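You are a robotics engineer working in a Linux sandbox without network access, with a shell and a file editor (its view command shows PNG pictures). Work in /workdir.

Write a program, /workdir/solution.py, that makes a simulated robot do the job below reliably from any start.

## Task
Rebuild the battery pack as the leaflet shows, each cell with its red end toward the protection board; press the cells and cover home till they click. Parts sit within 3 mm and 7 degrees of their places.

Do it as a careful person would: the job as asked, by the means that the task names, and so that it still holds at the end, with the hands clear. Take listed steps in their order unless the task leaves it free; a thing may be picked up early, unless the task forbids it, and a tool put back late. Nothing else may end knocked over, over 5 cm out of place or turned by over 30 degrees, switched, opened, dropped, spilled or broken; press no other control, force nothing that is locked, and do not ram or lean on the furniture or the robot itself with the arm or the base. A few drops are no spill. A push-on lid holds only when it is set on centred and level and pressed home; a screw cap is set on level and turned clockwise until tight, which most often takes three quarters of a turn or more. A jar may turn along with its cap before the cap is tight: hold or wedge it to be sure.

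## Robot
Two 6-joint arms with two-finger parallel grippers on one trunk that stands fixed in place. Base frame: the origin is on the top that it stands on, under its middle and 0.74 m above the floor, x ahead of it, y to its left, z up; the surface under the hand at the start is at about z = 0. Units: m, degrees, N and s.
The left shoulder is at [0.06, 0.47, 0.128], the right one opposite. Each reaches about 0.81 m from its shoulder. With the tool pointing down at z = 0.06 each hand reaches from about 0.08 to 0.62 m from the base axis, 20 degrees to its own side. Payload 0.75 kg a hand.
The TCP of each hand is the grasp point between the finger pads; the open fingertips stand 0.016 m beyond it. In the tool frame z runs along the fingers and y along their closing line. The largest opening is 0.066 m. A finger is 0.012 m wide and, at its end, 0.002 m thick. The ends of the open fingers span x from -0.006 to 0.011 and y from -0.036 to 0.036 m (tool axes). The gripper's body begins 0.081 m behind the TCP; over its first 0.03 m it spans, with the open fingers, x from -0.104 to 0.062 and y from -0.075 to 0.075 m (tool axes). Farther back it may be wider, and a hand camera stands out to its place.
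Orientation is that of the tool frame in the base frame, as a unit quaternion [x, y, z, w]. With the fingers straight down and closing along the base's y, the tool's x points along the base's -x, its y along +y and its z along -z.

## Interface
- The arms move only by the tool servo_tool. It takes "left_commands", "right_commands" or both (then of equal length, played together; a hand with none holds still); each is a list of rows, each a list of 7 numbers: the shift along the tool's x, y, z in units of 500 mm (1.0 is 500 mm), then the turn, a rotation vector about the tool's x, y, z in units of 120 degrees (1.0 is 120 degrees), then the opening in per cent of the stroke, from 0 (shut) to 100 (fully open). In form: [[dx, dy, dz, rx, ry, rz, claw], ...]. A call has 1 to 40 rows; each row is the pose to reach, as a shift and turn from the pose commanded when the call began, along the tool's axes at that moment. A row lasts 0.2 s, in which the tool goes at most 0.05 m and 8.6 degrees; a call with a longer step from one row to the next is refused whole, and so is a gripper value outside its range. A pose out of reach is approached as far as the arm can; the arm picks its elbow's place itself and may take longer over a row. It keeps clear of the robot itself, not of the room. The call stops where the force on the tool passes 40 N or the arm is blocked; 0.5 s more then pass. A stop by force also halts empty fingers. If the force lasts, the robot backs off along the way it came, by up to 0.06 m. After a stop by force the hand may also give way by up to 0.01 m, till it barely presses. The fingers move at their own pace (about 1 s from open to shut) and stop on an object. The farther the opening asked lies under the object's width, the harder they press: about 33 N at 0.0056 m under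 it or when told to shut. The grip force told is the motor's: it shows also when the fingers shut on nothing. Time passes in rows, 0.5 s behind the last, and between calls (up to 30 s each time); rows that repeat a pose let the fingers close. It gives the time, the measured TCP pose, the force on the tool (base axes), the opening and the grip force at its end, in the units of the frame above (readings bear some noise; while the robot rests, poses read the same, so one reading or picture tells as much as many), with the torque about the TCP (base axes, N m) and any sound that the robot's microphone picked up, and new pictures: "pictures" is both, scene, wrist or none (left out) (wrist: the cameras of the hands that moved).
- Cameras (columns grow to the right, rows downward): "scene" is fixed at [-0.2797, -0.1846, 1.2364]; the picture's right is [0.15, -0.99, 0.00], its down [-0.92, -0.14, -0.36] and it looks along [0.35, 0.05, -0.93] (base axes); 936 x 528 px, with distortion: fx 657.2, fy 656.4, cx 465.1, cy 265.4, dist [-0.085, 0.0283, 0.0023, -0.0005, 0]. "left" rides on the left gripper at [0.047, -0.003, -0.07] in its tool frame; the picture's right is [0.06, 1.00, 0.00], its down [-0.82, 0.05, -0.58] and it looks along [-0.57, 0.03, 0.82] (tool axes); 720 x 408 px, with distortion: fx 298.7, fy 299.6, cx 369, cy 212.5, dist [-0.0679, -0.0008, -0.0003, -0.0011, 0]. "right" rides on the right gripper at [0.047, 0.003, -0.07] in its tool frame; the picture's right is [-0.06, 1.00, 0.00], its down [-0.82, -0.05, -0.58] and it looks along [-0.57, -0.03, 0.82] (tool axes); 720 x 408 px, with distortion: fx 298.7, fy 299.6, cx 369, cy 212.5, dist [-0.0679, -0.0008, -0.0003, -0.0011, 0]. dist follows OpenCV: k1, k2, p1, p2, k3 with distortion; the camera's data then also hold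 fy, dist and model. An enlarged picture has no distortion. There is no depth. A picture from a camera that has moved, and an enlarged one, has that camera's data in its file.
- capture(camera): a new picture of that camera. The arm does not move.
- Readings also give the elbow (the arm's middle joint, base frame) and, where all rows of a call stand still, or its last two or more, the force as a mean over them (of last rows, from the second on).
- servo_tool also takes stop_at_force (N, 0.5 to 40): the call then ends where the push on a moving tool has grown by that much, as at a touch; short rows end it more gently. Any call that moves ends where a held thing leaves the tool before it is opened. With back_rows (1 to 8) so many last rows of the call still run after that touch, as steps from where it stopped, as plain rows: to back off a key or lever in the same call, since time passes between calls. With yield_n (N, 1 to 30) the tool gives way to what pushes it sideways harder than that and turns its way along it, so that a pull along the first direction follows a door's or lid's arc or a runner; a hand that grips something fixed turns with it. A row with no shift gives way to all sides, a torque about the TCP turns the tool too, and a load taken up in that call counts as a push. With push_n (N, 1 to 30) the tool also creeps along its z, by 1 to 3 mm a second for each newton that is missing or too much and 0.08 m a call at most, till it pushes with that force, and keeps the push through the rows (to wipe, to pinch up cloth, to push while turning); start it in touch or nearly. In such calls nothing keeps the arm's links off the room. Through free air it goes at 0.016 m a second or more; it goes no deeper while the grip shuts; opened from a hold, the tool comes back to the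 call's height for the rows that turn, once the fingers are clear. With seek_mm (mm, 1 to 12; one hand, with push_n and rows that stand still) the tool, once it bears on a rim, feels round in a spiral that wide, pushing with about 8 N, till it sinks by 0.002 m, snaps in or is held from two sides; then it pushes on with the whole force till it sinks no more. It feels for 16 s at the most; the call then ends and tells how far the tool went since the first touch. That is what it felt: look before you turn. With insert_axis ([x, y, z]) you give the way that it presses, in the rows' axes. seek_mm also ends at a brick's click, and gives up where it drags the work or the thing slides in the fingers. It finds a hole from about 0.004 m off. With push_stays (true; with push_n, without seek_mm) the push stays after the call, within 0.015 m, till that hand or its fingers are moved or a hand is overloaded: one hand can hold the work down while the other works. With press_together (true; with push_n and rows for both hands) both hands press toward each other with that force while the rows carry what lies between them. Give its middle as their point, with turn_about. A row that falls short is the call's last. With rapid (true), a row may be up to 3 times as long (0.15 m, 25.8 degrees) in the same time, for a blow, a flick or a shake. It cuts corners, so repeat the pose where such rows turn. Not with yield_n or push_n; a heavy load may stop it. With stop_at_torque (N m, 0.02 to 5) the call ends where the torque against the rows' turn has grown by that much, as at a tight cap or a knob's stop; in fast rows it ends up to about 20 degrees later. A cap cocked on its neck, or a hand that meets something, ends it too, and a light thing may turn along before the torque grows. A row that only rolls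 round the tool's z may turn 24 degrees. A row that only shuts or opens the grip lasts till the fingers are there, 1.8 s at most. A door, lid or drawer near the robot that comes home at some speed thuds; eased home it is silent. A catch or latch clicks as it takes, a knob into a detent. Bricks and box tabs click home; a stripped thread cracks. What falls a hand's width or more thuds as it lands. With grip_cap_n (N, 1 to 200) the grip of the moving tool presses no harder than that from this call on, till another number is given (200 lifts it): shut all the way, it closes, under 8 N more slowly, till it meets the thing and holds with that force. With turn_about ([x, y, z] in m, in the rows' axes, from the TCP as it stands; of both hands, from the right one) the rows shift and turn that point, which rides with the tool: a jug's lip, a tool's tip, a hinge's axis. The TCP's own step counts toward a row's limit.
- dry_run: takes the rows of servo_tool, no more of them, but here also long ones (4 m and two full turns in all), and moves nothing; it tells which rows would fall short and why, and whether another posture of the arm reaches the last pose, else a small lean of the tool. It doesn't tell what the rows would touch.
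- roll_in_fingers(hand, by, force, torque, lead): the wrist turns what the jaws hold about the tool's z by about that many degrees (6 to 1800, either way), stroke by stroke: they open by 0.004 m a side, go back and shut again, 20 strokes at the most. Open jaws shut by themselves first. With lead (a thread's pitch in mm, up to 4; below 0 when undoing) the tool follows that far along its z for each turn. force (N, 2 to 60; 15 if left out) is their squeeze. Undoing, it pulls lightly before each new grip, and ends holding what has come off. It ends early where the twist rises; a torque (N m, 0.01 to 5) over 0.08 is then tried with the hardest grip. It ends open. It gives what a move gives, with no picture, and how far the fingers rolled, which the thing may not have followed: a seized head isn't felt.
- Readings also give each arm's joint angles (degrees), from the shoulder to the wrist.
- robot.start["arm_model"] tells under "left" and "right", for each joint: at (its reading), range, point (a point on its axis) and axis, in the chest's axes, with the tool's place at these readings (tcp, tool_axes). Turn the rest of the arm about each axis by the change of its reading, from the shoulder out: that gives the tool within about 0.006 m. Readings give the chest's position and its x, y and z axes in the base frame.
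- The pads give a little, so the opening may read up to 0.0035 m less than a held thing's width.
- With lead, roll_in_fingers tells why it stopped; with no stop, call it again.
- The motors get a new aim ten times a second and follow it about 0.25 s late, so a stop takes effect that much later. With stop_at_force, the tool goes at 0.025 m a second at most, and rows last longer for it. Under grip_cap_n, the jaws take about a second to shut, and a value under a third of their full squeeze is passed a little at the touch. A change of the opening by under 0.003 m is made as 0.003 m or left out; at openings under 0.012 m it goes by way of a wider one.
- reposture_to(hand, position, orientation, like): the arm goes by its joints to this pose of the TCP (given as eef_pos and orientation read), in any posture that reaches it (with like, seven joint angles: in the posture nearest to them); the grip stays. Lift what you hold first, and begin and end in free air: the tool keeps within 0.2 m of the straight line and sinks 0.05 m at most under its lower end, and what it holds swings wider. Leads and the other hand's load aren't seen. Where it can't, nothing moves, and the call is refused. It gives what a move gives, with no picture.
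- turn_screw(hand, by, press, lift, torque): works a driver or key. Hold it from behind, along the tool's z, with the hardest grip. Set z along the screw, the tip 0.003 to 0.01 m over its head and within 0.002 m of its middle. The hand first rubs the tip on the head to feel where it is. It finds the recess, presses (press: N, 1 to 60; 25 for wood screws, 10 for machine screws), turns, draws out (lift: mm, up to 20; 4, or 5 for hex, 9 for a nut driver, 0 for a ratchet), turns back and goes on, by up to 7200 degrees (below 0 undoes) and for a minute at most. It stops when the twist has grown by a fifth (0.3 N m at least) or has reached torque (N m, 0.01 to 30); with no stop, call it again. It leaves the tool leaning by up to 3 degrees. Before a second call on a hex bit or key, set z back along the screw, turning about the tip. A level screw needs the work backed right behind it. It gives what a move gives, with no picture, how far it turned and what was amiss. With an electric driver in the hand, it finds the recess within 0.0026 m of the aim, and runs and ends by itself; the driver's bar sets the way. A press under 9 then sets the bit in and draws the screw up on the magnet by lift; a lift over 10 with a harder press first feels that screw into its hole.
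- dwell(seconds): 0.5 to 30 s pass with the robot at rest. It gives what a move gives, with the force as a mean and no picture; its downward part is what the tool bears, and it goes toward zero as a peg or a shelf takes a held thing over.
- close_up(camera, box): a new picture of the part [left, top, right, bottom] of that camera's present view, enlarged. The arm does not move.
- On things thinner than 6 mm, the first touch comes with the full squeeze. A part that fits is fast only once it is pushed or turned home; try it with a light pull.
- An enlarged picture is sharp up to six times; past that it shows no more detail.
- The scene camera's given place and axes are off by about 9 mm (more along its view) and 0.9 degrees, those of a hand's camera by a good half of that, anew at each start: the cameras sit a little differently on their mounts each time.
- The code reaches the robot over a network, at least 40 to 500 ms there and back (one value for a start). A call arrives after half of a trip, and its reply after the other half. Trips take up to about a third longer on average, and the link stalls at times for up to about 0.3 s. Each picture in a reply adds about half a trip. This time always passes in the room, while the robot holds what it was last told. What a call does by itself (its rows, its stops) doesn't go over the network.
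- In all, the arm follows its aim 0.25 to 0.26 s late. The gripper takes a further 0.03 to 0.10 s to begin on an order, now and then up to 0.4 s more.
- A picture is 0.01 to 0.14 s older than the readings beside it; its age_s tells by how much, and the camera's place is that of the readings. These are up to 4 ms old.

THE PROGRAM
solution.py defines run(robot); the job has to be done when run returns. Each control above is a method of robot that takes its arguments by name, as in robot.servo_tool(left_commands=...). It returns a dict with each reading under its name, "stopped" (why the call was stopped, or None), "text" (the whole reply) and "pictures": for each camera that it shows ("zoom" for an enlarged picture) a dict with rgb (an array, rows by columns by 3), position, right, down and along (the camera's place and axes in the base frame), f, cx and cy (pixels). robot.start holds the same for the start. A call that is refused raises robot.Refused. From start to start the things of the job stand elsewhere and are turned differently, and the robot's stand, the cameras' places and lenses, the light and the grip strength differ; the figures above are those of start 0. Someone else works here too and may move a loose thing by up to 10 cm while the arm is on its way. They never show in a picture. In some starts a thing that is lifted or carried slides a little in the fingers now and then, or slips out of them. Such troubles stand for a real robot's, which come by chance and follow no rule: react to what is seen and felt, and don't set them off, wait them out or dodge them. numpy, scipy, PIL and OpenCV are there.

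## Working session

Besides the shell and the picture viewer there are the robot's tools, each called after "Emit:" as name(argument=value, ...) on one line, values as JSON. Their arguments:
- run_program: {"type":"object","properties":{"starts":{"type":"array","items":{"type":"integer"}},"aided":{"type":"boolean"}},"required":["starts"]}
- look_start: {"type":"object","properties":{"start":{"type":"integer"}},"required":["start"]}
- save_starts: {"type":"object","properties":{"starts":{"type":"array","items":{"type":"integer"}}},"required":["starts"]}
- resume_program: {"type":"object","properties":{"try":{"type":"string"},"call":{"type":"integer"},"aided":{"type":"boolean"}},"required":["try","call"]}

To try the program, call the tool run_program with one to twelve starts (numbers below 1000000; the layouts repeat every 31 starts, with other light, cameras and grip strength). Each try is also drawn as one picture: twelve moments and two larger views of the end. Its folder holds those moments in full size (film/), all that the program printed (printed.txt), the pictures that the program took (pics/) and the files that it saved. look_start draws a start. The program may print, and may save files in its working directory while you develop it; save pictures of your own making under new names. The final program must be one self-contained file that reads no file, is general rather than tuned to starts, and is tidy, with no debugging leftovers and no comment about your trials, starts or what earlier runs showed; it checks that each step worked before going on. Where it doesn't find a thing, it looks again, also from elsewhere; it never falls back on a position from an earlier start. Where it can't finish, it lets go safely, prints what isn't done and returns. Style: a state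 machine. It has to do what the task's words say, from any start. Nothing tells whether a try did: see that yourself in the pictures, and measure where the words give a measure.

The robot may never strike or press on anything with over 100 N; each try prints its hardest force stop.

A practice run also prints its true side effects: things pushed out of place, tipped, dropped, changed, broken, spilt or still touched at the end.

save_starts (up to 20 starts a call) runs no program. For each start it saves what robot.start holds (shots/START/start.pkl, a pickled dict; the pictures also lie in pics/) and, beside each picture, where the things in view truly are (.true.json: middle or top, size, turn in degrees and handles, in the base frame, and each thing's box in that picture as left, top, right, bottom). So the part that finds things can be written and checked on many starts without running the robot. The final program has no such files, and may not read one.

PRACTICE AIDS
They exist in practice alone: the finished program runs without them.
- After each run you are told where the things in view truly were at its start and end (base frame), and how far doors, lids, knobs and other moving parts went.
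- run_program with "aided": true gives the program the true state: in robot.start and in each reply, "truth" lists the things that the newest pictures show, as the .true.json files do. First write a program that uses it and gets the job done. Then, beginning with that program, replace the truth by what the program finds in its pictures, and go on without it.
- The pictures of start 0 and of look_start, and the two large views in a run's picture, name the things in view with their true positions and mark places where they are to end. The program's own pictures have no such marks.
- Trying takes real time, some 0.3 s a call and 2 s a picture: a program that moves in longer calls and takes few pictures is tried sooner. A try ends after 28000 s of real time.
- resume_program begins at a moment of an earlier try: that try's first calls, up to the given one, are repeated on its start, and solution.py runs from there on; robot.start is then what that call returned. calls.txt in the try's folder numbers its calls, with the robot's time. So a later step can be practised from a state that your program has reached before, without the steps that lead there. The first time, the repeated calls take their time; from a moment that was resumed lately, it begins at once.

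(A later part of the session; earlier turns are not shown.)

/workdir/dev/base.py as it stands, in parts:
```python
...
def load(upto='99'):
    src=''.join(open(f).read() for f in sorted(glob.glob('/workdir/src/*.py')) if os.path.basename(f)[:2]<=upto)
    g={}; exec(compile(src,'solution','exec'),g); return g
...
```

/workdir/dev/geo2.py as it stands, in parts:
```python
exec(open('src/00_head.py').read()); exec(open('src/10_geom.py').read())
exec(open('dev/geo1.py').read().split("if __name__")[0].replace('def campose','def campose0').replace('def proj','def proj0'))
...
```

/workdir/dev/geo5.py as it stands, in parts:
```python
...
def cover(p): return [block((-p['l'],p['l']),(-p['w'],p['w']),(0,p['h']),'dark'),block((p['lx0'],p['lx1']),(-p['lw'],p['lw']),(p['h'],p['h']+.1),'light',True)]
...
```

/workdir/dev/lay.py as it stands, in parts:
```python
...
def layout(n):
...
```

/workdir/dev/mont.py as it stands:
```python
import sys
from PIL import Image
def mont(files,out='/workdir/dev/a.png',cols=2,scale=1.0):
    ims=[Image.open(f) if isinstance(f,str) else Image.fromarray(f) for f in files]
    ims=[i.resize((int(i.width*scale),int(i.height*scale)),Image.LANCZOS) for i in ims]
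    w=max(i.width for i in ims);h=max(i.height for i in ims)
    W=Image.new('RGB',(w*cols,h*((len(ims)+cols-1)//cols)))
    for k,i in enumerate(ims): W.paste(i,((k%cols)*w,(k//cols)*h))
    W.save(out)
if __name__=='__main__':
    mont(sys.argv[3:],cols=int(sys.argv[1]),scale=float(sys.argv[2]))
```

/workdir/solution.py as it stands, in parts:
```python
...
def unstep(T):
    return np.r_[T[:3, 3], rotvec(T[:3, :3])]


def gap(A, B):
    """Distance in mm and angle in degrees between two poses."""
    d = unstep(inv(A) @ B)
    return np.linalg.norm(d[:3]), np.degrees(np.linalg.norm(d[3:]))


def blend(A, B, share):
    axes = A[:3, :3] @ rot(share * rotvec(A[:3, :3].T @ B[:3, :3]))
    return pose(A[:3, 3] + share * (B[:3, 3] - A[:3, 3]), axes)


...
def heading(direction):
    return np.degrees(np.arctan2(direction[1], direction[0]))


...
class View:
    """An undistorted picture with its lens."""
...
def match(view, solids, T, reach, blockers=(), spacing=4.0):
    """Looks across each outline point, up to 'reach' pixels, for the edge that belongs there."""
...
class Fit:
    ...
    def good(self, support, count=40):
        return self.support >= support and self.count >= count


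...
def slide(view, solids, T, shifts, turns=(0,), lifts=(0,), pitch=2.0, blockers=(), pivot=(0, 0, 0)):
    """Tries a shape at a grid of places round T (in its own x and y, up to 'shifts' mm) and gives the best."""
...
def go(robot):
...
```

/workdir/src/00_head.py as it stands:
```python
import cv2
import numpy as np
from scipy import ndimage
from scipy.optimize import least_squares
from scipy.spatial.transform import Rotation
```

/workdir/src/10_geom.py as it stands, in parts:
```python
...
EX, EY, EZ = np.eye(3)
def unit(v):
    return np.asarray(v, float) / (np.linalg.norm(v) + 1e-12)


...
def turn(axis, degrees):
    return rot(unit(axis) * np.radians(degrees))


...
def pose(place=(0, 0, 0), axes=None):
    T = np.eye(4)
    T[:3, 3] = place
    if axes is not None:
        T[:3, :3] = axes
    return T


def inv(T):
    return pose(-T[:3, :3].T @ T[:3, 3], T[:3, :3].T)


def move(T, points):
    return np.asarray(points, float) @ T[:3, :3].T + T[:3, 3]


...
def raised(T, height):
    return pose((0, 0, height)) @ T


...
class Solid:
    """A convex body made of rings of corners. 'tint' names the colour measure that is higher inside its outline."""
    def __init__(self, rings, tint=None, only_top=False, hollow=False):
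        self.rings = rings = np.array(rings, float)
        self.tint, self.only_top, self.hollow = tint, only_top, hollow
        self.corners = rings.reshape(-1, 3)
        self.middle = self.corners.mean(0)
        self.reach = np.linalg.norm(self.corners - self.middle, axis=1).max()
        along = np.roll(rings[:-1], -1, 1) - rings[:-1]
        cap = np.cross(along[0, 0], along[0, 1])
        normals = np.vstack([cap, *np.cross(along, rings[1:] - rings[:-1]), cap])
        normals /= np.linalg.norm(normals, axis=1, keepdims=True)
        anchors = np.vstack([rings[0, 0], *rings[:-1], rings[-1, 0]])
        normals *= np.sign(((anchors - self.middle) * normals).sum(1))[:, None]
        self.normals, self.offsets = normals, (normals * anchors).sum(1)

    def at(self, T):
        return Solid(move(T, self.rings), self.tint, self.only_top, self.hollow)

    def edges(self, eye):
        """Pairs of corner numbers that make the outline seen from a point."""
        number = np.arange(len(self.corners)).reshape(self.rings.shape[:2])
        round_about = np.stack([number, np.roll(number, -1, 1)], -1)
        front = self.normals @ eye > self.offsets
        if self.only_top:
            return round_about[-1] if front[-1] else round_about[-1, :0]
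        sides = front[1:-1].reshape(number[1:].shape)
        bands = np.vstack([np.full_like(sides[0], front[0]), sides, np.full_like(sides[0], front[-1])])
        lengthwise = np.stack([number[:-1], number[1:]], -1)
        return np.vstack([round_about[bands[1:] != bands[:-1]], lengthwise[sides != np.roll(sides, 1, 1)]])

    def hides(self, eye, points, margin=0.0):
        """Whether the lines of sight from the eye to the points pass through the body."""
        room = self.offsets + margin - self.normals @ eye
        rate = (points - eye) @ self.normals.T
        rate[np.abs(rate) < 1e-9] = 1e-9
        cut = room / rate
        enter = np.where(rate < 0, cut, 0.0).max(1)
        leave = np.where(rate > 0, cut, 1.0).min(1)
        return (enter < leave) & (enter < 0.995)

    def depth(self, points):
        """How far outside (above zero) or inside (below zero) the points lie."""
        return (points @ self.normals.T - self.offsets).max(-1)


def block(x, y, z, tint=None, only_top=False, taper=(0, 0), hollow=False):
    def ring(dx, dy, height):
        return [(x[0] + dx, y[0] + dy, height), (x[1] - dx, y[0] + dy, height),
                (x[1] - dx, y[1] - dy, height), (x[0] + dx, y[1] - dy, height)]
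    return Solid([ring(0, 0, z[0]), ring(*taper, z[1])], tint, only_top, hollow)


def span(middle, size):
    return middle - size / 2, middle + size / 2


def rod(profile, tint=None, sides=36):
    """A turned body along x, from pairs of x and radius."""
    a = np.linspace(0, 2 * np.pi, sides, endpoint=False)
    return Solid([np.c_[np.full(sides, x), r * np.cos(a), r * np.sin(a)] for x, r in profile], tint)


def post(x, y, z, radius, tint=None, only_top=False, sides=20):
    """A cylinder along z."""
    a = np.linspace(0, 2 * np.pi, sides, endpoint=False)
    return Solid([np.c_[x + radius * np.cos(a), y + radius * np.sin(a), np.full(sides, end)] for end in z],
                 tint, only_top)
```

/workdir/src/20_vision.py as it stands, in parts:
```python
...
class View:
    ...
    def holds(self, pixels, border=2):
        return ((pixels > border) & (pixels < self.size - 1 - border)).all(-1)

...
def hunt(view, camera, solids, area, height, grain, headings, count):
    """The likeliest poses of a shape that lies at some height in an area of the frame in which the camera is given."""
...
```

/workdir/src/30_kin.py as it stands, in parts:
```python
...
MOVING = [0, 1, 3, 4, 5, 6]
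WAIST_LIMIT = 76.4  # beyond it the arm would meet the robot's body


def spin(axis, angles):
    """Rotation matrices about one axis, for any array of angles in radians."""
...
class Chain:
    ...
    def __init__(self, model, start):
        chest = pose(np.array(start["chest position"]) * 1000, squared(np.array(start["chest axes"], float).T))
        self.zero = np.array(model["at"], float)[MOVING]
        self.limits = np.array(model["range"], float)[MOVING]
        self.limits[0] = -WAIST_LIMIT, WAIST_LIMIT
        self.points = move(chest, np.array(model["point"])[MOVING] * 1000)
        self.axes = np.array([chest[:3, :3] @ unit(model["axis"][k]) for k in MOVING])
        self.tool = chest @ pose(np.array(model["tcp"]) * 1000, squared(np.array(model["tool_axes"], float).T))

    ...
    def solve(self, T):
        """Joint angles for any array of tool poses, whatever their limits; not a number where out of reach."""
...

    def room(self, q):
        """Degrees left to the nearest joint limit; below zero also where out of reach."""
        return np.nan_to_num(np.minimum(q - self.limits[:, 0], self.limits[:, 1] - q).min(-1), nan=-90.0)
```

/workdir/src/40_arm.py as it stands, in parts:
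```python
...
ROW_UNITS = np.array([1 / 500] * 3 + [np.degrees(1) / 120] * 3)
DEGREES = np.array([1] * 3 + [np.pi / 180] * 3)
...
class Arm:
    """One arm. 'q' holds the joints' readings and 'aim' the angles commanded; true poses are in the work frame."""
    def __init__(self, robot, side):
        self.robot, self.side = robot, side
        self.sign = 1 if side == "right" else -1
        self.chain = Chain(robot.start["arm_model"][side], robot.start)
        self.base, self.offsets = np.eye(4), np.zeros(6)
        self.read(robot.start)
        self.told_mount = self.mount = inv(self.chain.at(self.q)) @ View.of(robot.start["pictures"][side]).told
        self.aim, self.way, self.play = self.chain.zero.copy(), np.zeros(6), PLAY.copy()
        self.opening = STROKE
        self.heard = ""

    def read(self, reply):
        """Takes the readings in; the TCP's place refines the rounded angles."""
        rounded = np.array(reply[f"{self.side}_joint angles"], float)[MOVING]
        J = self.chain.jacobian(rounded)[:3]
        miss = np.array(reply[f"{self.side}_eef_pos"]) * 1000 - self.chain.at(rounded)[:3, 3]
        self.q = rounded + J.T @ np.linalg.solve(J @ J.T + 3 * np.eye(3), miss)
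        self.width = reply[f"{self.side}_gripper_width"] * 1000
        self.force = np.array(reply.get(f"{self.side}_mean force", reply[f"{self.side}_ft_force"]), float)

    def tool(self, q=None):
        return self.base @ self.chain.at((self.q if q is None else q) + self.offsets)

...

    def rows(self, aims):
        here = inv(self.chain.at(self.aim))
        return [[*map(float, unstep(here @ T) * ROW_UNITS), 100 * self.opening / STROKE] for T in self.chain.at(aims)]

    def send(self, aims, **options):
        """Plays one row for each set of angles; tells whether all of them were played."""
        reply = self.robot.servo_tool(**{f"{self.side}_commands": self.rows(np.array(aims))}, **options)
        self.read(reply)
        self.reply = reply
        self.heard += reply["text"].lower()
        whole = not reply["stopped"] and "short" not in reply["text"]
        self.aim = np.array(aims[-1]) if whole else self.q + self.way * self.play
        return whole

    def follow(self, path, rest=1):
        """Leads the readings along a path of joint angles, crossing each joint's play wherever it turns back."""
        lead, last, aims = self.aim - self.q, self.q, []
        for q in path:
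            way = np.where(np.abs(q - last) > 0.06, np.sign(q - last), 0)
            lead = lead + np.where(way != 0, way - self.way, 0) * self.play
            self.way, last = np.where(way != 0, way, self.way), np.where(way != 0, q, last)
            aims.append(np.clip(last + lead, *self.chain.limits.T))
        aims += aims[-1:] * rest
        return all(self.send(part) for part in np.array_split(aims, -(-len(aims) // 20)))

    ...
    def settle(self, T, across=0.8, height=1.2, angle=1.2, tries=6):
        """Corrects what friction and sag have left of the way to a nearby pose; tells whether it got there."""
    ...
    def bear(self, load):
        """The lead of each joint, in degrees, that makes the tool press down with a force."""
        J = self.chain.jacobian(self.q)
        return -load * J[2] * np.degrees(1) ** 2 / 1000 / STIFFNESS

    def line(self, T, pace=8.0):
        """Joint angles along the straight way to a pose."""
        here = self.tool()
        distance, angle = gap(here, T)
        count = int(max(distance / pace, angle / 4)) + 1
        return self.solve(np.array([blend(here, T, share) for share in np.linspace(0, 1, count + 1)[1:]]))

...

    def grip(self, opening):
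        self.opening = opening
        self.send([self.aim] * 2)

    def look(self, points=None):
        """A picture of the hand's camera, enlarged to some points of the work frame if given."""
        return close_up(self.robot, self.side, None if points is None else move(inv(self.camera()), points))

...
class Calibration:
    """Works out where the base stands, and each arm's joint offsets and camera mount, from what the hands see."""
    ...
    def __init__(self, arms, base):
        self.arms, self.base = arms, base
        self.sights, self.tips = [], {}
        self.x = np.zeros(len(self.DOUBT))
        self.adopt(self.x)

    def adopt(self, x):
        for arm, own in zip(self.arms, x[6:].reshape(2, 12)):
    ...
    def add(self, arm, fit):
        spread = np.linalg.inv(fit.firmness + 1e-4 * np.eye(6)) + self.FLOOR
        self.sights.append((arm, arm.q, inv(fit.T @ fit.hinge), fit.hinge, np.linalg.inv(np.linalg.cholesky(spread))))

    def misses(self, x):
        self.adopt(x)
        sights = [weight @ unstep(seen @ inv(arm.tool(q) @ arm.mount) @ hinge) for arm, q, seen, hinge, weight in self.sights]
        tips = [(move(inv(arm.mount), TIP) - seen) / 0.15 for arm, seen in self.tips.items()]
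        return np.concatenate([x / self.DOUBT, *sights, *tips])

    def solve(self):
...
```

View /workdir/dev/a.png

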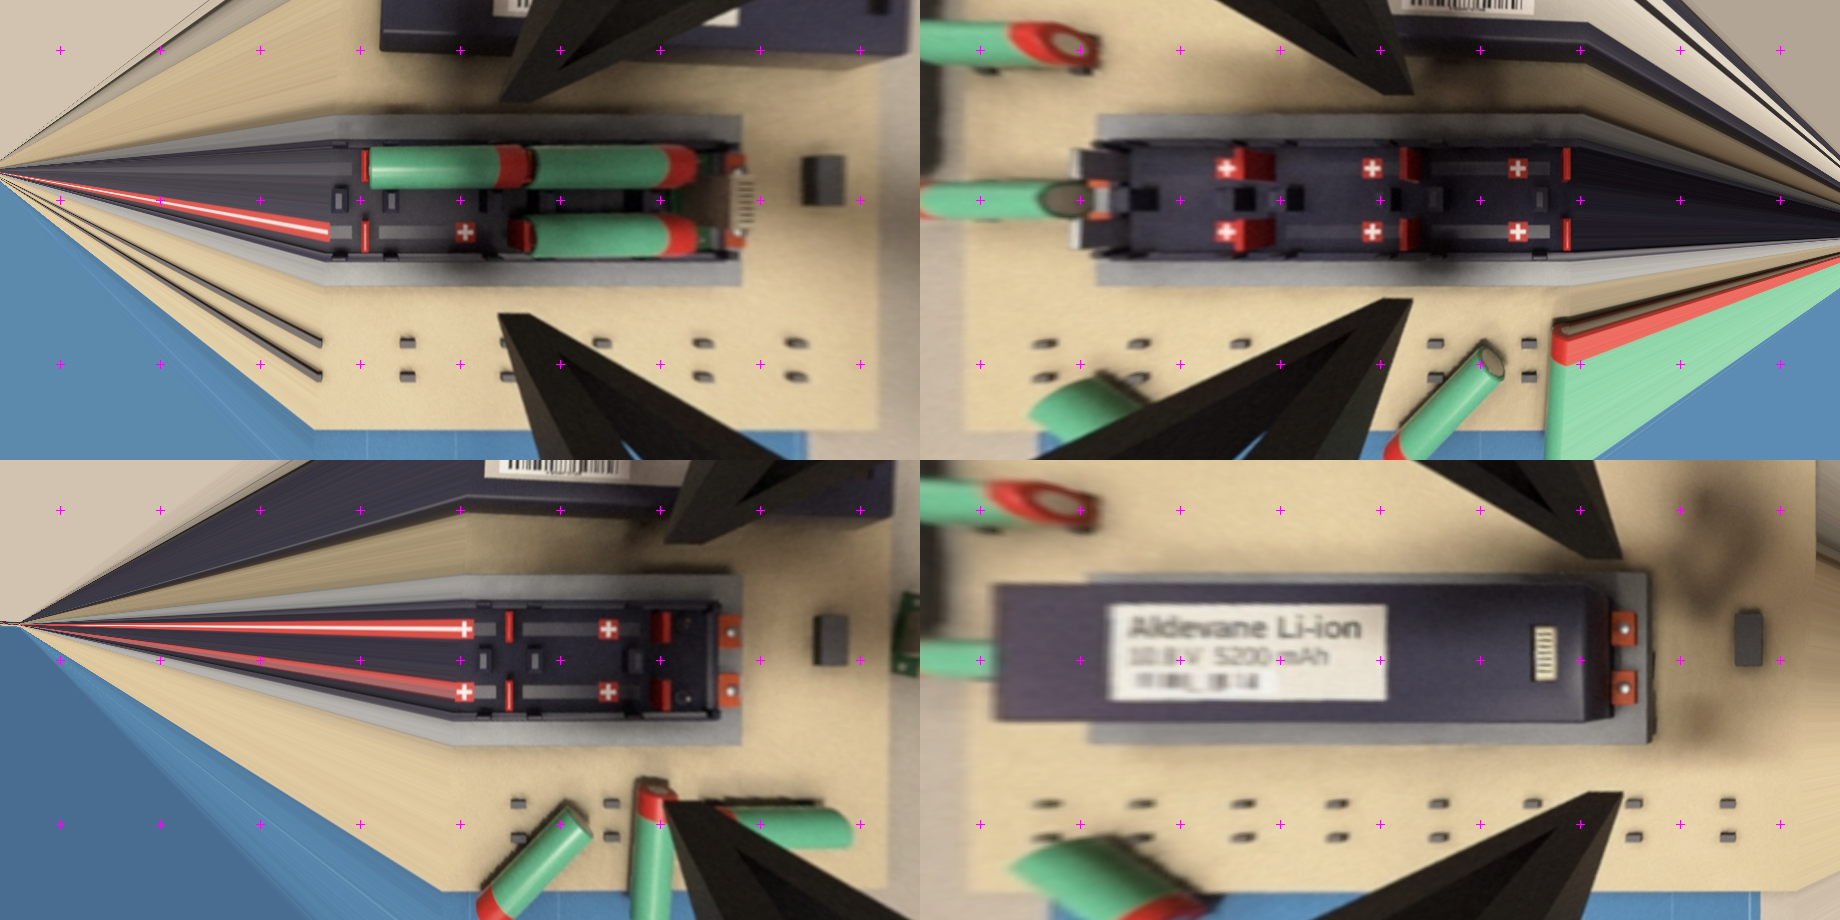

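```bash
cd /workdir; cat > src/15_shapes.py <<'EOF'


# ---------------------------------------------------------------- the shapes of things
# The work frame is the shell's: x toward the protection board's pegs, y toward the leaflet, z up from the table.

SIDES = (-1, 1)
SLOT_X = (56.0, -13.0, -82.0)
ROW_Y = 15.0
CRADLES = ((-150, -82), (-50, -82), (50, -82), (150, -82), (-180, 0), (-180, 75))

CELL = [rod([(-32.5, 8.1), (-31.5, 9.1), (20.5, 9.1)], "green"), rod([(20.5, 9.1), (31.5, 9.1), (32.5, 8.1)], "red")]
PCB = [block((-22, 22), (-9, 9), (0, 1.6), "green"), block((-11, 11), (-4.85, 4.85), (1.6, 19.3), "light"),
       *[post(side * 17.5, 0, (1.6, 1.7), 2.36, "red", True) for side in SIDES]]
COVER = [block((-121, 121), (-28.9, 28.9), (0, 17.8), "dark"), block((-71, 42), (-19, 19), (17.8, 18), "light", True)]

KIT_BOARD = block((-220, 220), (-120, 120), (-20, 5), "beige", True)
JIG = [block((-136, 136), (-41.8, 41.8), (5, 14.1), "grey", True),
       block((-121.2, 121.2), (-28.7, 28.7), (14.1, 19.1), "dark", hollow=True),
       *[block(sorted((a * 121, a * 132.2)), span(b * 14.1, 15.8), (14.1, 17.7), "red") for a in SIDES for b in SIDES]]
MARKS = [block(span(x + 13.1, 9.5), span(side * ROW_Y, 9.5), (16.8, 16.9), "red", True)
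         for x in SLOT_X for side in SIDES]
CONTACTS = [block(span(x + 34.6, 3.3), span(side * ROW_Y, 13.4), (16.9, 31), "red") for x in SLOT_X for side in SIDES]
SHELL = JIG + MARKS + CONTACTS
UPRIGHTS = [*CONTACTS, block((-118.2, -115), (-22, 22), (17, 32)),
            *[block(span(x + side * 23, 7), y, (17, 28.5)) for x in SLOT_X for side in SIDES
              for y in ((-28, -24.3), (-5.7, 5.7), (24.3, 28))]]
GROUND = [block((-900, 900), (-900, 900), (-50, 0)), KIT_BOARD, JIG[0], block((-133, 133), (-29, 29), (5, 19.1)),
          block(span(185, 12), span(10, 26), (0, 11)),
          *[block(span(x + a * 24, 6), span(y + b * 8.7, 4), (0, 9.5)) for x, y in CRADLES for a in SIDES for b in SIDES]]

LEAFLET = [Solid([[(-210, y, z), (210, y, z), (210, 190, z), (-210, 190, z)] for y, z in ((0, 0), (123.5, 265))])]
LEAFLET_FACE = [Solid([[(-210, y, z), (210, y, z), (210, y + 2, z), (-210, y + 2, z)]
                       for y, z in ((0, 0), (123.5, 265))], "light")]
TRAY = [block((-135, 135), (-95, 95), (0, 40), "dark"), block((-120, 110), (-85, 85), (40, 60))]

# In the robot's base frame: the camera mast with its foot, and the feet of both arms.
ROBOT = [post(0, 0, (0, 45), 52), post(0, 0, (45, 900), 35),
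         *[post(60, side * 470, (0, top), radius) for side in SIDES for top, radius in ((70, 105), (220, 65))]]

# In the tool's frame.
TIP = np.array([3.0, 0.0, 16.0])  # midway between the fingertips
STROKE = 66.0
DOWN = np.diag([-1.0, 1.0, -1.0])


def finger_ring(side, opening, up):
    """The four corners of a finger at some height over its tip."""
    back, front, inner, outer = [np.interp(up, (0, 30, 78), sizes) for sizes in (
        (-5, -15.7, -36), (5, 10.87, 25), (-0.05, 2.97, 1), (1.5, 15.34, 48))]
    inner, outer = side * (opening / 2 + inner), side * (opening / 2 + outer)
    return TIP + [(back, inner, -up), (front, inner, -up), (front, outer, -up), (back, outer, -up)]


def fingers(opening):
    """The ends of both fingers, then their roots, which only hide things."""
    ends = [Solid([finger_ring(side, opening, up) for up in (0, 30)], "dark") for side in SIDES]
    roots = [Solid([finger_ring(side, opening, 32) + (0, 0, 6), finger_ring(side, opening, 78)]) for side in SIDES]
    return ends + roots


def hand_points(opening):
    """Points on the skin of the fingers, the camera, the gripper and the wrist; the first eight are the fingertips'."""
    rings = np.array([finger_ring(side, opening, up) for up in (0, 4, 8, 13, 19, 26, 35, 48, 62) for side in SIDES])
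    middles = (rings + np.roll(rings, 1, 1))[6:] / 2
    body = [(x, y, z) for x in (-104, -60, -20, 20, 62) for y in (-75, -35, 0, 35, 75) for z in (-81, -111)
            if x in (-104, 62) or abs(y) == 75]
    camera = [(x, y, -55) for x in (30, 70) for y in (-22, 22)]
    wrist = [post(0, 0, (-230, -160), 50, sides=6).corners]
    return np.vstack([*rings, *middles, body, camera, *wrist])


def hand(tip, yaw, pitch=0.0, lean=0.0):
    """The tool's pose with the fingertips at a place: pitched about their closing line, leaning across it."""
    axes = turn(EZ, yaw) @ turn(EX, lean) @ turn(EY, pitch) @ DOWN
    return pose(np.array(tip, float) - axes @ TIP, axes)
EOF
cat > src/50_plan.py <<'EOF'


# ---------------------------------------------------------------- choosing grips, ways into seats, and routes

HOVER = 42.0  # the hand looks at a part from this far before it takes hold
LIFT = 45.0
SLACK = 7.0  # by how much the fingers open wider than a part
PITCHES = np.arange(-40, 41, 8)
FAR = 15.0  # clearances count up to here


def grips(width, height, depth, offsets, yaws=(0, 180), cost=0.0):
    """Poses of the tool in a part's frame, each with the width that it holds and its cost."""
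    return [(hand((offset, 0, height), yaw, pitch) @ pose((0, 0, depth)), width, cost + (offset / 10) ** 2)
            for yaw in yaws for pitch in PITCHES for offset in offsets]


class Kind:
    """A sort of part: its looks, its bulk, the height of its origin as it lies, and the ways to take hold of it."""

    def __init__(self, name, solids, bulk, rest, options, leans=(0,), symmetry=360):
        self.name, self.solids, self.bulk, self.rest, self.symmetry = name, solids, bulk, rest, symmetry
        self.grips, self.widths, self.costs = map(np.array, zip(*options))
        self.leans = np.array([pose(axes=turn(EX, lean)) for lean in leans])
        self.round = len(leans) > 1
        self.points = np.vstack([np.linspace(a, b, int(np.linalg.norm(b - a) / 12) + 2)
                                 for solid in bulk for a, b in solid.corners[solid.all_edges()]])


CELLS = Kind("cell", CELL, [rod([(-32.5, 9.4), (32.5, 9.4)], sides=8)], 9.0,
             grips(18, 0, 7, (0, -8, 8, -16, 16, -24, 24)), np.arange(-48, 49, 6))
PCBS = Kind("protection board", PCB, PCB[:2], 0.0, grips(9.7, 9, 0, (0,)) + grips(22, 9, 0, (0,), (-90, 90), 2.0),
            symmetry=180)
COVERS = Kind("cover", COVER, COVER[:1], 0.0, grips(58, 6, 0, (0, -12, 12, -24, 24, -40, 40)))


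class Part:
    def __init__(self, kind, T):
        self.kind, self.T = kind, unrolled(T) if kind.round else T

    def bulk(self):
        return [solid.at(self.T) for solid in self.kind.bulk]


def unrolled(T, up=EZ):
    """A round part's pose, turned about its x so that its z points up as far as it can."""
    across = unit(np.cross(up, T[:3, 0]))
    return pose(T[:3, 3], np.c_[T[:3, 0], across, np.cross(T[:3, 0], across)])


class Seat:
    """A place for a part. Each of its ways is a row of the part's poses, from hovering over it down to where it rests."""

    def __init__(self, name, kind, stage, poses, ways):
        self.name, self.kind, self.stage, self.poses, self.ways = name, kind, stage, poses, np.array(ways)
        self.filled, self.tries = False, 0


def straight_seat(name, kind, stage, poses, heights):
    return Seat(name, kind, stage, poses, [[raised(T, height) for height in heights] for T in poses])


def cell_seat(name, stage, x, y):
    """A cell goes in with one end low, is slid till that end meets its contact, and is then laid level."""
    steps = ((-1.5, 58, 8), (-1.5, 49, 8), (-1.5, 41.5, 8), (3.5, 41.5, 8), (2.5, 35, 0), (0.5, 28, 0))
    ways = [[pose((x + end * shift, y, z), turn(EY, end * tilt) @ turn(EX, lean)) for shift, z, tilt in steps]
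            for end in SIDES for lean in range(-24, 25, 6)]
    return Seat(name, CELLS, stage, [pose((x, y, 26))], ways)


def leaflet_seats():
    """The seats in the leaflet's order: the board, the far row of cells, the near row, the cover."""
    pegs = [pose((104.2, 0, 18.5), turn(EZ, side * 90)) for side in SIDES]
    cells = [cell_seat(f"cell {k + 1} of the {row} row", stage, x, y)
             for stage, row, y in ((1, "far", ROW_Y), (2, "near", -ROW_Y)) for k, x in enumerate(SLOT_X)]
    return [straight_seat("protection board", PCBS, 0, pegs, (26, 10, 7, -3)), *cells,
            straight_seat("cover", COVERS, 3, [pose((0, 0, 19))], (36, 22, 14, 9, -3))]


def clearance(solids, poses, points):
    """For each of an array of poses, how near the points that ride on it come to any of the solids."""
    flat = poses.reshape(-1, 4, 4).astype(np.float32)
    placed = points.astype(np.float32) @ flat[:, :3, :3].transpose(0, 2, 1) + flat[:, None, :3, 3]
    placed = np.ascontiguousarray(placed.reshape(-1, 3).T)
    least = np.full(placed.shape[1], FAR)
    low, high = placed.min(1, initial=1e9), placed.max(1, initial=-1e9)
    for solid in solids:
        start, end = solid.corners.min(0) - FAR, solid.corners.max(0) + FAR
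        if (start < high).all() and (end > low).all():
            near = np.flatnonzero(placed[2] < end[2])
            near = near[((placed[:, near].T > start) & (placed[:, near].T < end)).all(1)]
            least[near] = np.minimum(least[near], solid.depth(placed[:, near].T))
    return least.reshape(len(flat), len(points)).min(1).reshape(poses.shape[:-2])


def tilt(poses):
    return np.degrees(np.arccos(np.clip(-poses[..., 2, 2], -1, 1)))


def crowding(room, comfort, least):
    """The cost of a clearance."""
    return np.where(room > least, 6 * np.maximum(1 - room / comfort, 0) ** 2, np.inf)


class Bench:
    """What stands where, and what the hands can do about it."""

    def __init__(self, arms):
        self.arms, self.seats, self.loose, self.fixtures = arms, leaflet_seats(), [], {}
        self.barred = []

    def placed(self):
        return [Part(seat.kind, seat.poses[0]) for seat in self.seats if seat.filled]

    def wanted(self, kind):
        return sum(seat.kind is kind and not seat.filled for seat in self.seats)

    def obstacles(self, but=None):
        parts = [solid for part in self.loose + self.placed() if part is not but for solid in part.bulk()]
        fixtures = [solid for solids in self.fixtures.values() for solid in solids]
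        return parts + fixtures + UPRIGHTS + [solid.at(self.arms[0].base) for solid in ROBOT]

    def strain(self, arm, poses):
        """The cost of poses that bring a joint near its end, or that are like one which the robot would not reach."""
        room = arm.chain.room(arm.solve(poses))
        for owner, T in self.barred:
            if owner is arm:
                room[np.abs((poses - T)[..., :3, :] * (60, 60, 60, 1)).max((-1, -2)) < 10] = 0
        return np.where(room > 1, np.maximum(3 - room, 0) ** 2, np.inf)

    def grasps(self, part):
        """The tool's poses for each lean and grip of a part, and what they cost each arm."""
        kind = part.kind
        poses = part.T @ kind.leans[:, None] @ kind.grips
        cost = np.where(tilt(poses) < 54, (tilt(poses) / 15) ** 2 + kind.costs, np.inf)
        obstacles = self.obstacles(part)
        for width in set(kind.widths):
            mine = np.isfinite(cost) & (kind.widths == width)
            shut, opened = hand_points(width), hand_points(min(width + SLACK, STROKE))
            chosen, back = poses[mine], np.zeros(mine.sum())
            for _ in range(6):
                blocked = (clearance(GROUND, chosen, shut[:8]) < 0.6) | (clearance(GROUND, chosen, opened[:8]) < -1.8)
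                chosen[blocked] = chosen[blocked] @ pose((0, 0, -1))
                back += blocked
            extra = np.where(back < 6, back ** 2 / 6, np.inf)
            sound = np.isfinite(extra)
            extra[sound] += (crowding(clearance(obstacles, chosen[sound], opened), 6, -1)
                             + crowding(clearance(GROUND, chosen[sound], opened[24:]), 3, -1))
            poses[mine] = chosen
            cost[mine] += extra
        course = np.array([poses, poses @ pose((0, 0, -HOVER)), raised(poses, LIFT)])
        return poses, {arm: cost + self.strain(arm, course).max(0) for arm in self.arms}

    def layings(self, seat, holds, widths, but=None):
        """What each way into a seat costs each arm, for each of some poses of the tool in the part's frame."""
        course = seat.ways[:, None, [0, 2, -1]] @ holds[:, None]
        cost = (tilt(course).max(-1) / 12) ** 2
        for width in set(widths):
            mine = (widths == width) & (cost < 20)
            room = clearance(self.obstacles(but), raised(course[mine][:, -1], 2), hand_points(min(width + 5, STROKE)))
            cost[mine] += crowding(room, 2, -1)
        cost[cost >= 20] = np.inf
        return {arm: cost + self.strain(arm, course).max(-1) for arm in self.arms}

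    def best(self, part, grasps, seat, layings):
        """The cheapest plan for one part and one seat."""
        poses, costs = grasps
        plans = []
        for arm in self.arms:
            total = costs[arm] + layings[arm].min(0)
            lean, grip = np.unravel_index(total.argmin(), total.shape)
            plans.append(Plan(total[lean, grip], arm, part, seat, poses[lean, grip], part.kind.widths[grip]))
        return min(plans, key=lambda plan: plan.cost)

    def plans(self):
        """Shares the loose parts out among the empty seats; gives the plans for the next stage, the best first."""
        first = next(seat for seat in self.seats if not seat.filled)
        kind = first.kind
        seats = [seat for seat in self.seats if seat.kind is kind and not seat.filled]
        grasps = {part: self.grasps(part) for part in self.loose if part.kind is kind}
        layings = {seat: self.layings(seat, kind.grips, kind.widths) for seat in seats}
        table = [[self.best(part, grasps[part], seat, layings[seat]) for seat in seats] for part in grasps]
        costs = np.reshape([min(plan.cost, 100) * (1.05 if plan.seat.stage == first.stage else 1)
                            for row in table for plan in row], (-1, len(seats)))
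        shared = [table[row][column] for row, column in zip(*linear_sum_assignment(costs))]
        return sorted((plan for plan in shared if plan.seat.stage == first.stage), key=lambda plan: plan.cost)

    def route(self, arm, goal, load=np.zeros((0, 3))):
        """Joint angles on the way to a posture: even in the joints, bowed up or aside as far as it takes to be clear."""
        solids = self.obstacles() + GROUND
        points = np.vstack([hand_points(max(arm.width, arm.opening)), load])
        shares = np.linspace(0, 1, 49)
        even = arm.tool(arm.q + shares[:, None] * (goal - arm.q))
        need = min(10, *clearance(solids, even[[0, -1]], points)) - 1
        bow = np.sin(np.minimum(2 * np.minimum(shares, 1 - shares) / 0.6, 1) * np.pi / 2)
        best = (min(need, 0), None)
        for aside, up in sorted(product((0, -30, 30, -70, 70, -120), (0, 12, 25, 45, 80, 130)), key=np.linalg.norm):
            poses = even.copy()
            poses[:, 1:3, 3] += np.outer(bow, (aside, up))
            path = arm.solve(poses)
            reached = arm.chain.room(path).min() > min(0.3, *arm.chain.room(path[[0, -1]])) - 0.01
            if reached and np.abs(np.diff(path, axis=0)).max() < 20:
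                room = clearance(solids, poses, points).min()
                if room > need:
                    return path
                best = max(best, (room, path), key=lambda option: option[0])
        return best[1]


class Plan:
    """An arm takes a part at a pose of the tool, across some width, and brings it to a seat."""

    def __init__(self, cost, arm, part, seat, grasp, width):
        self.cost, self.arm, self.part, self.seat, self.grasp, self.width = cost, arm, part, seat, grasp, width
EOF
python - <<'EOF'
s=open('src/00_head.py').read()
s='''from itertools import product

import cv2
import numpy as np
from scipy import ndimage
from scipy.optimize import least_squares, linear_sum_assignment
from scipy.spatial.transform import Rotation
'''
open('src/00_head.py','w').write(s)
s=open('src/10_geom.py').read()
a=s.index('    def edges(self, eye):'); b=s.index('    def hides(')
s=s[:a]+'''    def all_edges(self):
        """Pairs of corner numbers: those round each ring, then those from ring to ring."""
        number = np.arange(len(self.corners)).reshape(self.rings.shape[:2])
        return np.vstack([np.c_[number.ravel(), np.roll(number, -1, 1).ravel()],
                          np.c_[number[:-1].ravel(), number[1:].ravel()]])

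    def edges(self, eye):
        """The edges that make the outline seen from a point."""
        front = self.normals @ eye > self.offsets
        sides = front[1:-1].reshape(len(self.rings) - 1, -1)
        bands = np.vstack([np.full_like(sides[0], front[0]), sides, np.full_like(sides[0], front[-1])])
        round_about, lengthwise = bands[1:] != bands[:-1], sides != np.roll(sides, 1, 1)
        if self.only_top:
            round_about[:-1], round_about[-1], lengthwise[:] = False, front[-1], False
        return self.all_edges()[np.r_[round_about.ravel(), lengthwise.ravel()]]

'''+s[b:]
s=s.replace("        self.reach = np.linalg.norm(self.corners - self.middle, axis=1).max()\n","")
open('src/10_geom.py','w').write(s)
s=open('src/30_kin.py').read()
s=s.replace('''WAIST_LIMIT = 76.4  # beyond it the arm would meet the robot's body
''','''WAIST_LIMIT = 76.4  # beyond it the arm would meet the robot's body
ELBOW_LIMIT = 18.0  # below it the arm is stretched
MARGINS = np.array([0.7, 3, 4, 5, 2.5, 4])  # degrees that each joint is to keep from its ends
''')
s=s.replace("        self.limits[0] = -WAIST_LIMIT, WAIST_LIMIT\n","        self.limits[0], self.limits[2, 0] = (-WAIST_LIMIT, WAIST_LIMIT), ELBOW_LIMIT\n")
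a=s.index('    def room(')
s=s[:a]+'''    def room(self, q):
        """How many margins are left to the nearest joint's end; below zero also where out of reach."""
        left = np.minimum(q - self.limits[:, 0], self.limits[:, 1] - q)
        return np.nan_to_num((left / MARGINS).min(-1), nan=-90.0)
'''
open('src/30_kin.py','w').write(s)
EOF
cd dev; cat > plan1.py <<'EOF'
from base import *
from lay import layout
def bench(n):
    st=pickle.load(open(f'../shots/{n}/start.pkl','rb')); l=layout(n)
    arms=[Arm(type('R',(),dict(start=st))(),s) for s in ('right','left')]
    for a in arms: a.base=l['Bw']
    B=Bench(arms); lf=[t for t in l['raw'] if t['name']=='battery leaflet'][0]
    LT=l['Bw']@pose(np.r_[np.array(lf['centre'][:2])*1e3,0],turn(EZ,lf['yaw']))@pose((0,-96.5,0))
    B.fixtures=dict(leaflet=[s.at(LT) for s in LEAFLET],tray=[s.at(l['tray']@pose((0,0,-20))) for s in TRAY])
    def lift(T,kind):
        T=T.copy(); 
        if kind is CELLS and 9.5<T[2,3]<13.9: T[2,3]=14
        if kind is PCBS and 1<T[2,3]<5: T[2,3]=5
        return Part(kind,T)
    B.loose=[lift(T,CELLS) for T in l['cells']]+[lift(l['board'],PCBS),Part(COVERS,l['cover'])]
    return B
if __name__=='__main__':
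  for n in map(int,sys.argv[1:]) if len(sys.argv)>1 else range(31):
    B=bench(n); t0=time.time(); out=[]
    while not all(s.filled for s in B.seats):
        p=B.plans()[0]; g=inv(p.part.T)@p.grasp
        out.append('%s%.0f/t%.0f'%(p.arm.side[0],p.cost,tilt(p.grasp))+('(%.0f,%.0f z%.1f)'%(*p.part.T[:2,3],move(g,TIP)@g[:3,2]) if p.cost>6 else ''))
        B.loose.remove(p.part); p.seat.filled=True
    print(n,'%.1fs'%(time.time()-t0),*out)
EOF
python plan1.py
```

```text
0 12.9s r0/t0 l0/t0 l0/t0 r1/t12 r1/t12 l7/t30(-126,-160 z3.0) r8/t30(135,-207 z3.0) r0/t0
1 13.1s r0/t0 l0/t0 l0/t0 l0/t0 r0/t0 l2/t6 l11/t25(-115,92 z1.9) l0/t0
2 14.1s r0/t0 r0/t0 l0/t0 l0/t0 r0/t0 r0/t0 l0/t0 r0/t0
3 12.3s r0/t0 r0/t0 r0/t0 l1/t8 r1/t6 r1/t0 l2/t12 r0/t0
4 14.4s r0/t0 r0/t0 l0/t0 r0/t0 l0/t0 r1/t0 rinf/t59(-231,58 z7.0) r0/t0
5 14.7s r0/t0 l0/t0 l1/t6 r1/t12 l1/t6 r1/t12 r2/t14 r0/t0
6 15.0s r0/t0 l1/t0 l3/t18 r4/t20 r1/t12 r4/t24 l6/t24 r0/t0
7 12.8s r0/t0 r0/t0 l0/t0 r0/t0 l1/t0 l3/t14 r3/t18 r0/t0
8 14.9s r0/t0 r0/t0 l0/t0 l0/t0 l1/t6 r1/t6 l4/t18 r0/t0
9 15.7s r3/t16 r0/t0 l1/t6 l1/t8 r1/t10 l1/t12 r5/t20 r0/t0
10 14.7s r0/t0 r0/t0 l0/t0 r0/t0 r1/t6 r1/t6 l3/t12 r0/t0
11 13.9s r0/t0 r0/t0 l0/t0 l0/t0 l2/t10 l5/t20 r11/t34(131,-214 z2.0) r0/t0
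12 13.7s r0/t0 l0/t0 l0/t0 r0/t0 l0/t0 l0/t0 r7/t30(6,-197 z3.0) r0/t0
13 13.5s r0/t0 r0/t0 l0/t0 l0/t0 l1/t0 l1/t0 l3/t18 r0/t0
14 14.0s r0/t0 l0/t0 r0/t0 r0/t0 r1/t6 r1/t6 l1/t10 r0/t0
15 15.0s r3/t16 l0/t0 l1/t10 l8/t25(-18,-115 z2.7) l2/t12 r2/t18 l7/t30(-90,-134 z3.0) l0/t0
16 14.3s r0/t0 r0/t0 r0/t0 l0/t0 l1/t6 r1/t0 l3/t18 r0/t0
17 14.7s r0/t0 l0/t0 l0/t0 l0/t0 l0/t0 r0/t0 l1/t6 l0/t0
18 15.0s r1/t8 l0/t0 l0/t0 l0/t0 r1/t10 l3/t16 l5/t24 l0/t0
19 14.3s r5/t16 l0/t0 l0/t0 l0/t0 r2/t14 l2/t10 l4/t20 l0/t0
20 14.9s r0/t0 l0/t0 l0/t0 r0/t0 l0/t0 l2/t14 r3/t16 r0/t0
21 14.7s r0/t0 l0/t0 r0/t0 l0/t0 l1/t6 l0/t0 l3/t14 l0/t0
22 15.3s r0/t0 r0/t0 l0/t0 l0/t0 l1/t8 r2/t14 l4/t17 r0/t0
23 15.1s r0/t0 r0/t0 r0/t0 l0/t0 l0/t0 l1/t6 r6/t25 r0/t0
24 13.1s r0/t0 l0/t0 r0/t0 l0/t0 l0/t0 l0/t0 l3/t18 l0/t0
25 13.4s r0/t0 l0/t0 l0/t0 r1/t6 r1/t10 l7/t30(-141,-168 z3.0) r11/t37(89,-215 z2.0) r0/t0
26 15.2s r0/t0 l0/t0 l0/t0 r0/t0 l0/t0 l0/t0 r1/t6 l0/t0
27 14.0s r0/t0 l0/t0 l0/t0 r1/t0 l4/t17 r8/t29(-11,-160 z3.0) r10/t36(39,-190 z2.0) r0/t0
28 12.2s r0/t0 r0/t0 l0/t0 l0/t0 l0/t0 r5/t24 l7/t30(-30,-207 z3.0) r0/t0
29 14.0s r25/t32(182,-134 z-7.6) l0/t0 l0/t0 r4/t20 l1/t6 l2/t14 rinf/t59(5,-187 z7.0) l0/t0
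30 14.4s r1/t8 l0/t0 r2/t14 l10/t31(-136,-135 z0.9) l1/t0 r4/t24 r6/t25(43,-112 z3.0) r0/t0
```

```bash
cd /workdir; python - <<'EOF'
s=open('src/40_arm.py').read()
a=s.index('    def rows(self, aims):'); b=s.index('    def follow(')
s=s[:a]+'''    def rows(self, aims):
        here = inv(self.chain.at(self.aim))
        rows = [[*map(float, unstep(here @ T) * ROW_UNITS), 100 * self.opening / STROKE] for T in self.chain.at(aims)]
        return {f"{self.side}_commands": rows}

    def reaches(self, path):
        """Whether the robot would let the arm take a path of joint angles."""
        aims = path[np.linspace(0, len(path) - 1, min(len(path), 40)).astype(int)] + self.aim - self.q
        return "short" not in self.robot.dry_run(**self.rows(aims))["text"]

    def send(self, aims):
        """Plays one row for each set of angles; tells whether all of them were played."""
        reply = self.robot.servo_tool(**self.rows(np.array(aims)))
        self.read(reply)
        self.clicked |= "snap" in reply["text"] or "click" in reply["text"]
        whole = not reply["stopped"] and "short" not in reply["text"]
        self.aim = np.array(aims[-1]) if whole else self.q + self.way * self.play
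        return whole

'''+s[b:]
s=s.replace('''        self.heard = ""
''','''        self.clicked = False
''')
s=s.replace('''        self.force = np.array(reply.get(f"{self.side}_mean force", reply[f"{self.side}_ft_force"]), float)
''','')
s=s.replace('''        lead, last, aims = self.aim - self.q, self.q, []
''','''        if not np.isfinite(path).all():
            return False
        lead, last, aims = self.aim - self.q, self.q, []
''')
s=s.replace('''    def follow(self, path, rest=1):''','''    def follow(self, path):''').replace('''        aims += aims[-1:] * rest
''','''        aims.append(aims[-1])
''')
a=s.index('    def line(self, T'); b=s.index('    def grip(')
s=s[:a]+'''    def line(self, *poses, pace=8.0):
        """Joint angles along the straight ways through some poses."""
        steps = []
        for here, there in zip((self.tool(), *poses), poses):
            distance, angle = gap(here, there)
            count = int(max(distance / pace, angle / 4)) + 1
            steps += [blend(here, there, share) for share in np.linspace(0, 1, count + 1)[1:]]
        return self.solve(np.array(steps))

    def glide(self, *poses, pace=8.0):
        return self.follow(self.line(*poses, pace=pace))

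    def sweep(self, path):
        """Follows a long path in steps that fit a row, starting and ending gently."""
        poses = self.tool(path)
        gaps = np.array([gap(A, B) for A, B in zip(poses, poses[1:])])
        marks = np.r_[0, np.cumsum((gaps / (28, 6)).max(1) + 1e-6)]
        count = int(marks[-1]) + 1
        stops = np.r_[0.4, np.arange(1, count), count - 0.35, count - 0.1, count] * marks[-1] / count
        return self.follow(np.stack([np.interp(stops, marks, joint) for joint in path.T], 1))

'''+s[b:]
s=s.replace('''        self.send([self.aim] * 2)
''','''        return self.send([self.aim] * 2)
''')
open('src/40_arm.py','w').write(s)

s=open('src/50_plan.py').read()
a=s.index('class Kind:'); b=s.index('class Part:')
s=s[:a]+'''class Kind:
    """A sort of part: its looks, its bulk, the height of its origin as it lies, and the ways to take hold of it."""

    def __init__(self, name, solids, bulk, rest, options, leans=(0,)):
        self.name, self.solids, self.bulk, self.rest = name, solids, bulk, rest
        self.grips, self.widths, self.costs = map(np.array, zip(*options))
        self.leans = np.array([pose(axes=turn(EX, lean)) for lean in leans])
        self.round = len(leans) > 1
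        self.points = np.vstack([np.linspace(a, b, int(np.linalg.norm(b - a) / 12) + 2)
                                 for solid in bulk for a, b in solid.corners[solid.all_edges()]])


CELLS = Kind("cell", CELL, [rod([(-32.5, 9.4), (32.5, 9.4)], sides=8)], 9.1,
             grips(18, 0, 7, (0, -8, 8, -16, 16, -24, 24)), np.arange(-48, 49, 6))
PCBS = Kind("protection board", PCB, PCB[:2], 0.0, grips(9.7, 9, 0, (0,)) + grips(22, 9, 0, (0,), (-90, 90), 2.0))
COVERS = Kind("cover", COVER, COVER[:1], 0.0, grips(58, 6, 0, (0, -12, 12, -24, 24, -40, 40)))


'''+s[b:]
a=s.index('class Seat:'); b=s.index('def clearance(')
s=s[:a]+'''class Seat:
    """A place for a part. Each of its ways is a row of the part's poses: it hovers at the first, and is in free air
    for the first 'free' of them. Laid in, it stands no more than 'proud' above its pose; pressed, it has a 'top'."""

    def __init__(self, name, kind, stage, poses, ways, free, proud, top=None):
        self.name, self.kind, self.stage, self.poses, self.ways = name, kind, stage, poses, np.array(ways)
        self.free, self.proud, self.top = free, proud, top
        self.filled, self.tries = False, 0


def straight_ways(poses, heights):
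    return [[raised(T, height) for height in heights] for T in poses]


def cell_ways(x, y):
    """A cell goes in with one end low, is slid till that end meets its contact, and is then laid level."""
    steps = ((-1.5, 58, 8), (-1.5, 49, 8), (-1.5, 41.5, 8), (3.5, 41.5, 8), (2.5, 35, 0), (0.5, 28, 0))
    return [[pose((x + end * shift, y, z), turn(EY, end * slope) @ turn(EX, lean)) for shift, z, slope in steps]
            for end in SIDES for lean in range(-24, 25, 6)]


def leaflet_seats():
    """The seats in the leaflet's order: the board, the far row of cells, the near row, the cover."""
    pegs, lid = [pose((104.2, 0, 18.5), turn(EZ, side * 90)) for side in SIDES], [pose((0, 0, 19))]
    cells = [Seat(f"cell {k + 1} of the {row} row", CELLS, stage, [pose((x, y, 26))], cell_ways(x, y), 3, 10.0, 33.0)
             for stage, row, y in ((1, "far", ROW_Y), (2, "near", -ROW_Y)) for k, x in enumerate(SLOT_X)]
    return [Seat("protection board", PCBS, 0, pegs, straight_ways(pegs, (26, 11, 8, -3)), 3, 2.5), *cells,
            Seat("cover", COVERS, 3, lid, straight_ways(lid, (36, 22, 14, 9, -3)), 4, 3.5, 37.5)]


def floor(place):
    """The height at which things lie at a place: in the shell, on the kit board or on the table."""
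    x, y = np.abs(place[:2])
    return 21.0 if x < 121 and y < 29 else 5.0 if x < 220 and y < 120 else 0.0


'''+s[b:]
s=s.replace("            total = costs[arm] + layings[arm].min(0)\n","            total = costs[arm] + np.minimum(layings[arm].min(0), RELAY)\n")
s=s.replace("FAR = 15.0  # clearances count up to here\n","FAR = 15.0  # clearances count up to here\nRELAY = 40.0  # the cost of putting a part down on its way, to take a better hold\n")
s=s.replace('''    def route(self, arm, goal, load=np.zeros((0, 3))):''','''    def cheapest(self, poses, costs, opening, arms):
        """Of some poses of an empty hand, the best one that is clear, and the arm for it."""
        room = clearance(self.obstacles() + GROUND, poses, hand_points(opening))
        totals = np.array([costs + crowding(room, FAR, 5) + self.strain(arm, poses) + 2 * arm.parked for arm in arms])
        number, index = np.unravel_index(totals.argmin(), totals.shape)
        return (arms[number], poses[index]) if np.isfinite(totals.min()) else (None, None)

    def vantage(self, point, distance):
        """An arm and a pose from which its camera sees a point from above, clear of the fingers."""
        poses = np.array([hand((0, 0, 0), *angles) for angles in product(range(0, 360, 45), *[range(-30, 31, 15)] * 2)])
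        cameras = poses @ self.arms[0].mount
        rays = cameras[:, :3, :3] @ unit((0, -0.3, 1))
        poses[:, :3, 3] += point - distance * rays - cameras[:, :3, 3]
        return self.cheapest(poses, (tilt(poses) / 20) ** 2 + 12 * (1 + rays[:, 2]), STROKE, self.arms)

    def resting_place(self, plan, hold):
        """The held part's pose at a free, flat spot from which one of the hands can bring it to its seat."""
        kind = plan.part.kind
        spots = np.array([pose((x, y, kind.rest + floor((x, y))), turn(EZ, yaw))
                          for x, y, yaw in product(range(-280, 301, 30), range(-200, 101, 30), range(0, 360, 45))])
        flat = np.array([len({floor(corner) for corner in move(T, kind.bulk[0].corners)}) == 1 for T in spots])
        spots = spots[flat & (clearance(GROUND, raised(spots, 2), kind.points) > 1)
                      & (clearance(self.obstacles(), spots, kind.points) > 12)]
        central = kind.costs == 0
        layings = self.layings(plan.seat, kind.grips[central], kind.widths[central])
        again = spots[:, None] @ kind.grips[central]
        onward = np.min([self.strain(arm, again) + (tilt(again) / 15) ** 2 + layings[arm].min(0) for arm in self.arms],
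                        (0, 2))
        poses = spots[:, None] @ kind.leans
        cost = (np.minimum(onward, RELAY) + np.linalg.norm((spots - plan.arm.tool())[:, :3, 3], axis=1) / 100)[:, None]
        cost = cost + (tilt(poses @ hold) / 15) ** 2 + self.strain(plan.arm, poses @ hold)
        cost += self.strain(plan.arm, raised(poses @ hold, LIFT))
        sound, points = np.isfinite(cost), hand_points(min(plan.width + SLACK, STROKE))
        cost[sound] += (crowding(clearance(self.obstacles(), poses[sound] @ hold, points), 10, 3)
                        + crowding(clearance(GROUND, poses[sound] @ hold, points), 1, -2.5))
        return poses.reshape(-1, 4, 4)[cost.argmin()] if np.isfinite(cost.min(initial=np.inf)) else None

    def route(self, arm, goal, load):''')
open('src/50_plan.py','w').write(s)
s=open('src/40_arm.py').read()
s=s.replace("        self.clicked = False\n","        self.clicked = self.parked = False\n")
open('src/40_arm.py','w').write(s)
EOF
cat > src/60_sight.py <<'EOF'


# ---------------------------------------------------------------- recognising things

TABLE = ((-340, 400), (-330, 240))
# For each kind: the grain of the search in mm, its step in degrees, and how much of the outlines of its
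# first two solids has to be found.
SEARCH = {CELLS: (2.0, 10, (0.5, 0.5)), COVERS: (4.0, 4, (0.45, 0.3)), PCBS: (1.5, 10, (0.7, 0.3))}
# In the shell a cell's red end lies against red contacts, so only its green body is fitted there.
BODIES = {CELLS: [CELL[0], Solid(CELL[1].rings)], PCBS: PCB, COVERS: COVER}


def surround(T, solids, margin):
    """The corners of a box round a shape at a pose."""
    corners = np.vstack([solid.corners for solid in solids])
    return move(T, block(*np.c_[corners.min(0) - (margin, margin, 0), corners.max(0) + (margin, margin, 0)]).corners)


def area_corners(area):
    return block(*area, (0, 40)).corners


def convincing(fit, kind):
    shares = [fit.found[fit.owner == k] for k in range(2)]
    return all(len(share) > 7 and share.mean() >= least for share, least in zip(shares, SEARCH[kind][2]))


def find_shell(view, camera, area):
    """The shell's pose in the camera's frame; it lies across the robot's front."""
    fits = [fit_outline([view], SHELL + [KIT_BOARD], inv(camera) @ T, [10, 10, 8, 0.7, 0.7, 4], [6, 4, 3, 2], spacing=3)
            for _, T in hunt(view, camera, JIG, area, 0, 3.0, np.arange(-105, -74, 3), 3)]
    fits = [fit for fit in fits if fit.found[fit.owner < len(SHELL)].mean() > 0.6]
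    return max(fits, key=lambda fit: fit.support).T if fits else None


def find_fixture(view, camera, solids, area):
    """The pose of a large thing that stands on the table, or None."""
    fits = [fit_outline([view], solids, inv(camera) @ T, [10, 10, 0.5, 0.1, 0.1, 3], [8, 6, 4, 3], spacing=3)
            for _, T in hunt(view, camera, solids, area, 0, 3.0, np.arange(-12, 12.1, 1.5), 5)]
    best = max(fits, key=lambda fit: fit.support, default=None)
    return camera @ best.T if best and best.good(0.3) else None


def find_parts(view, camera, kind, area, count, blinds=(), depth=1.0):
    """The parts of a kind that a picture shows in an area, the surest first; 'depth' is the doubt about their height."""
    grain, angle, _ = SEARCH[kind]
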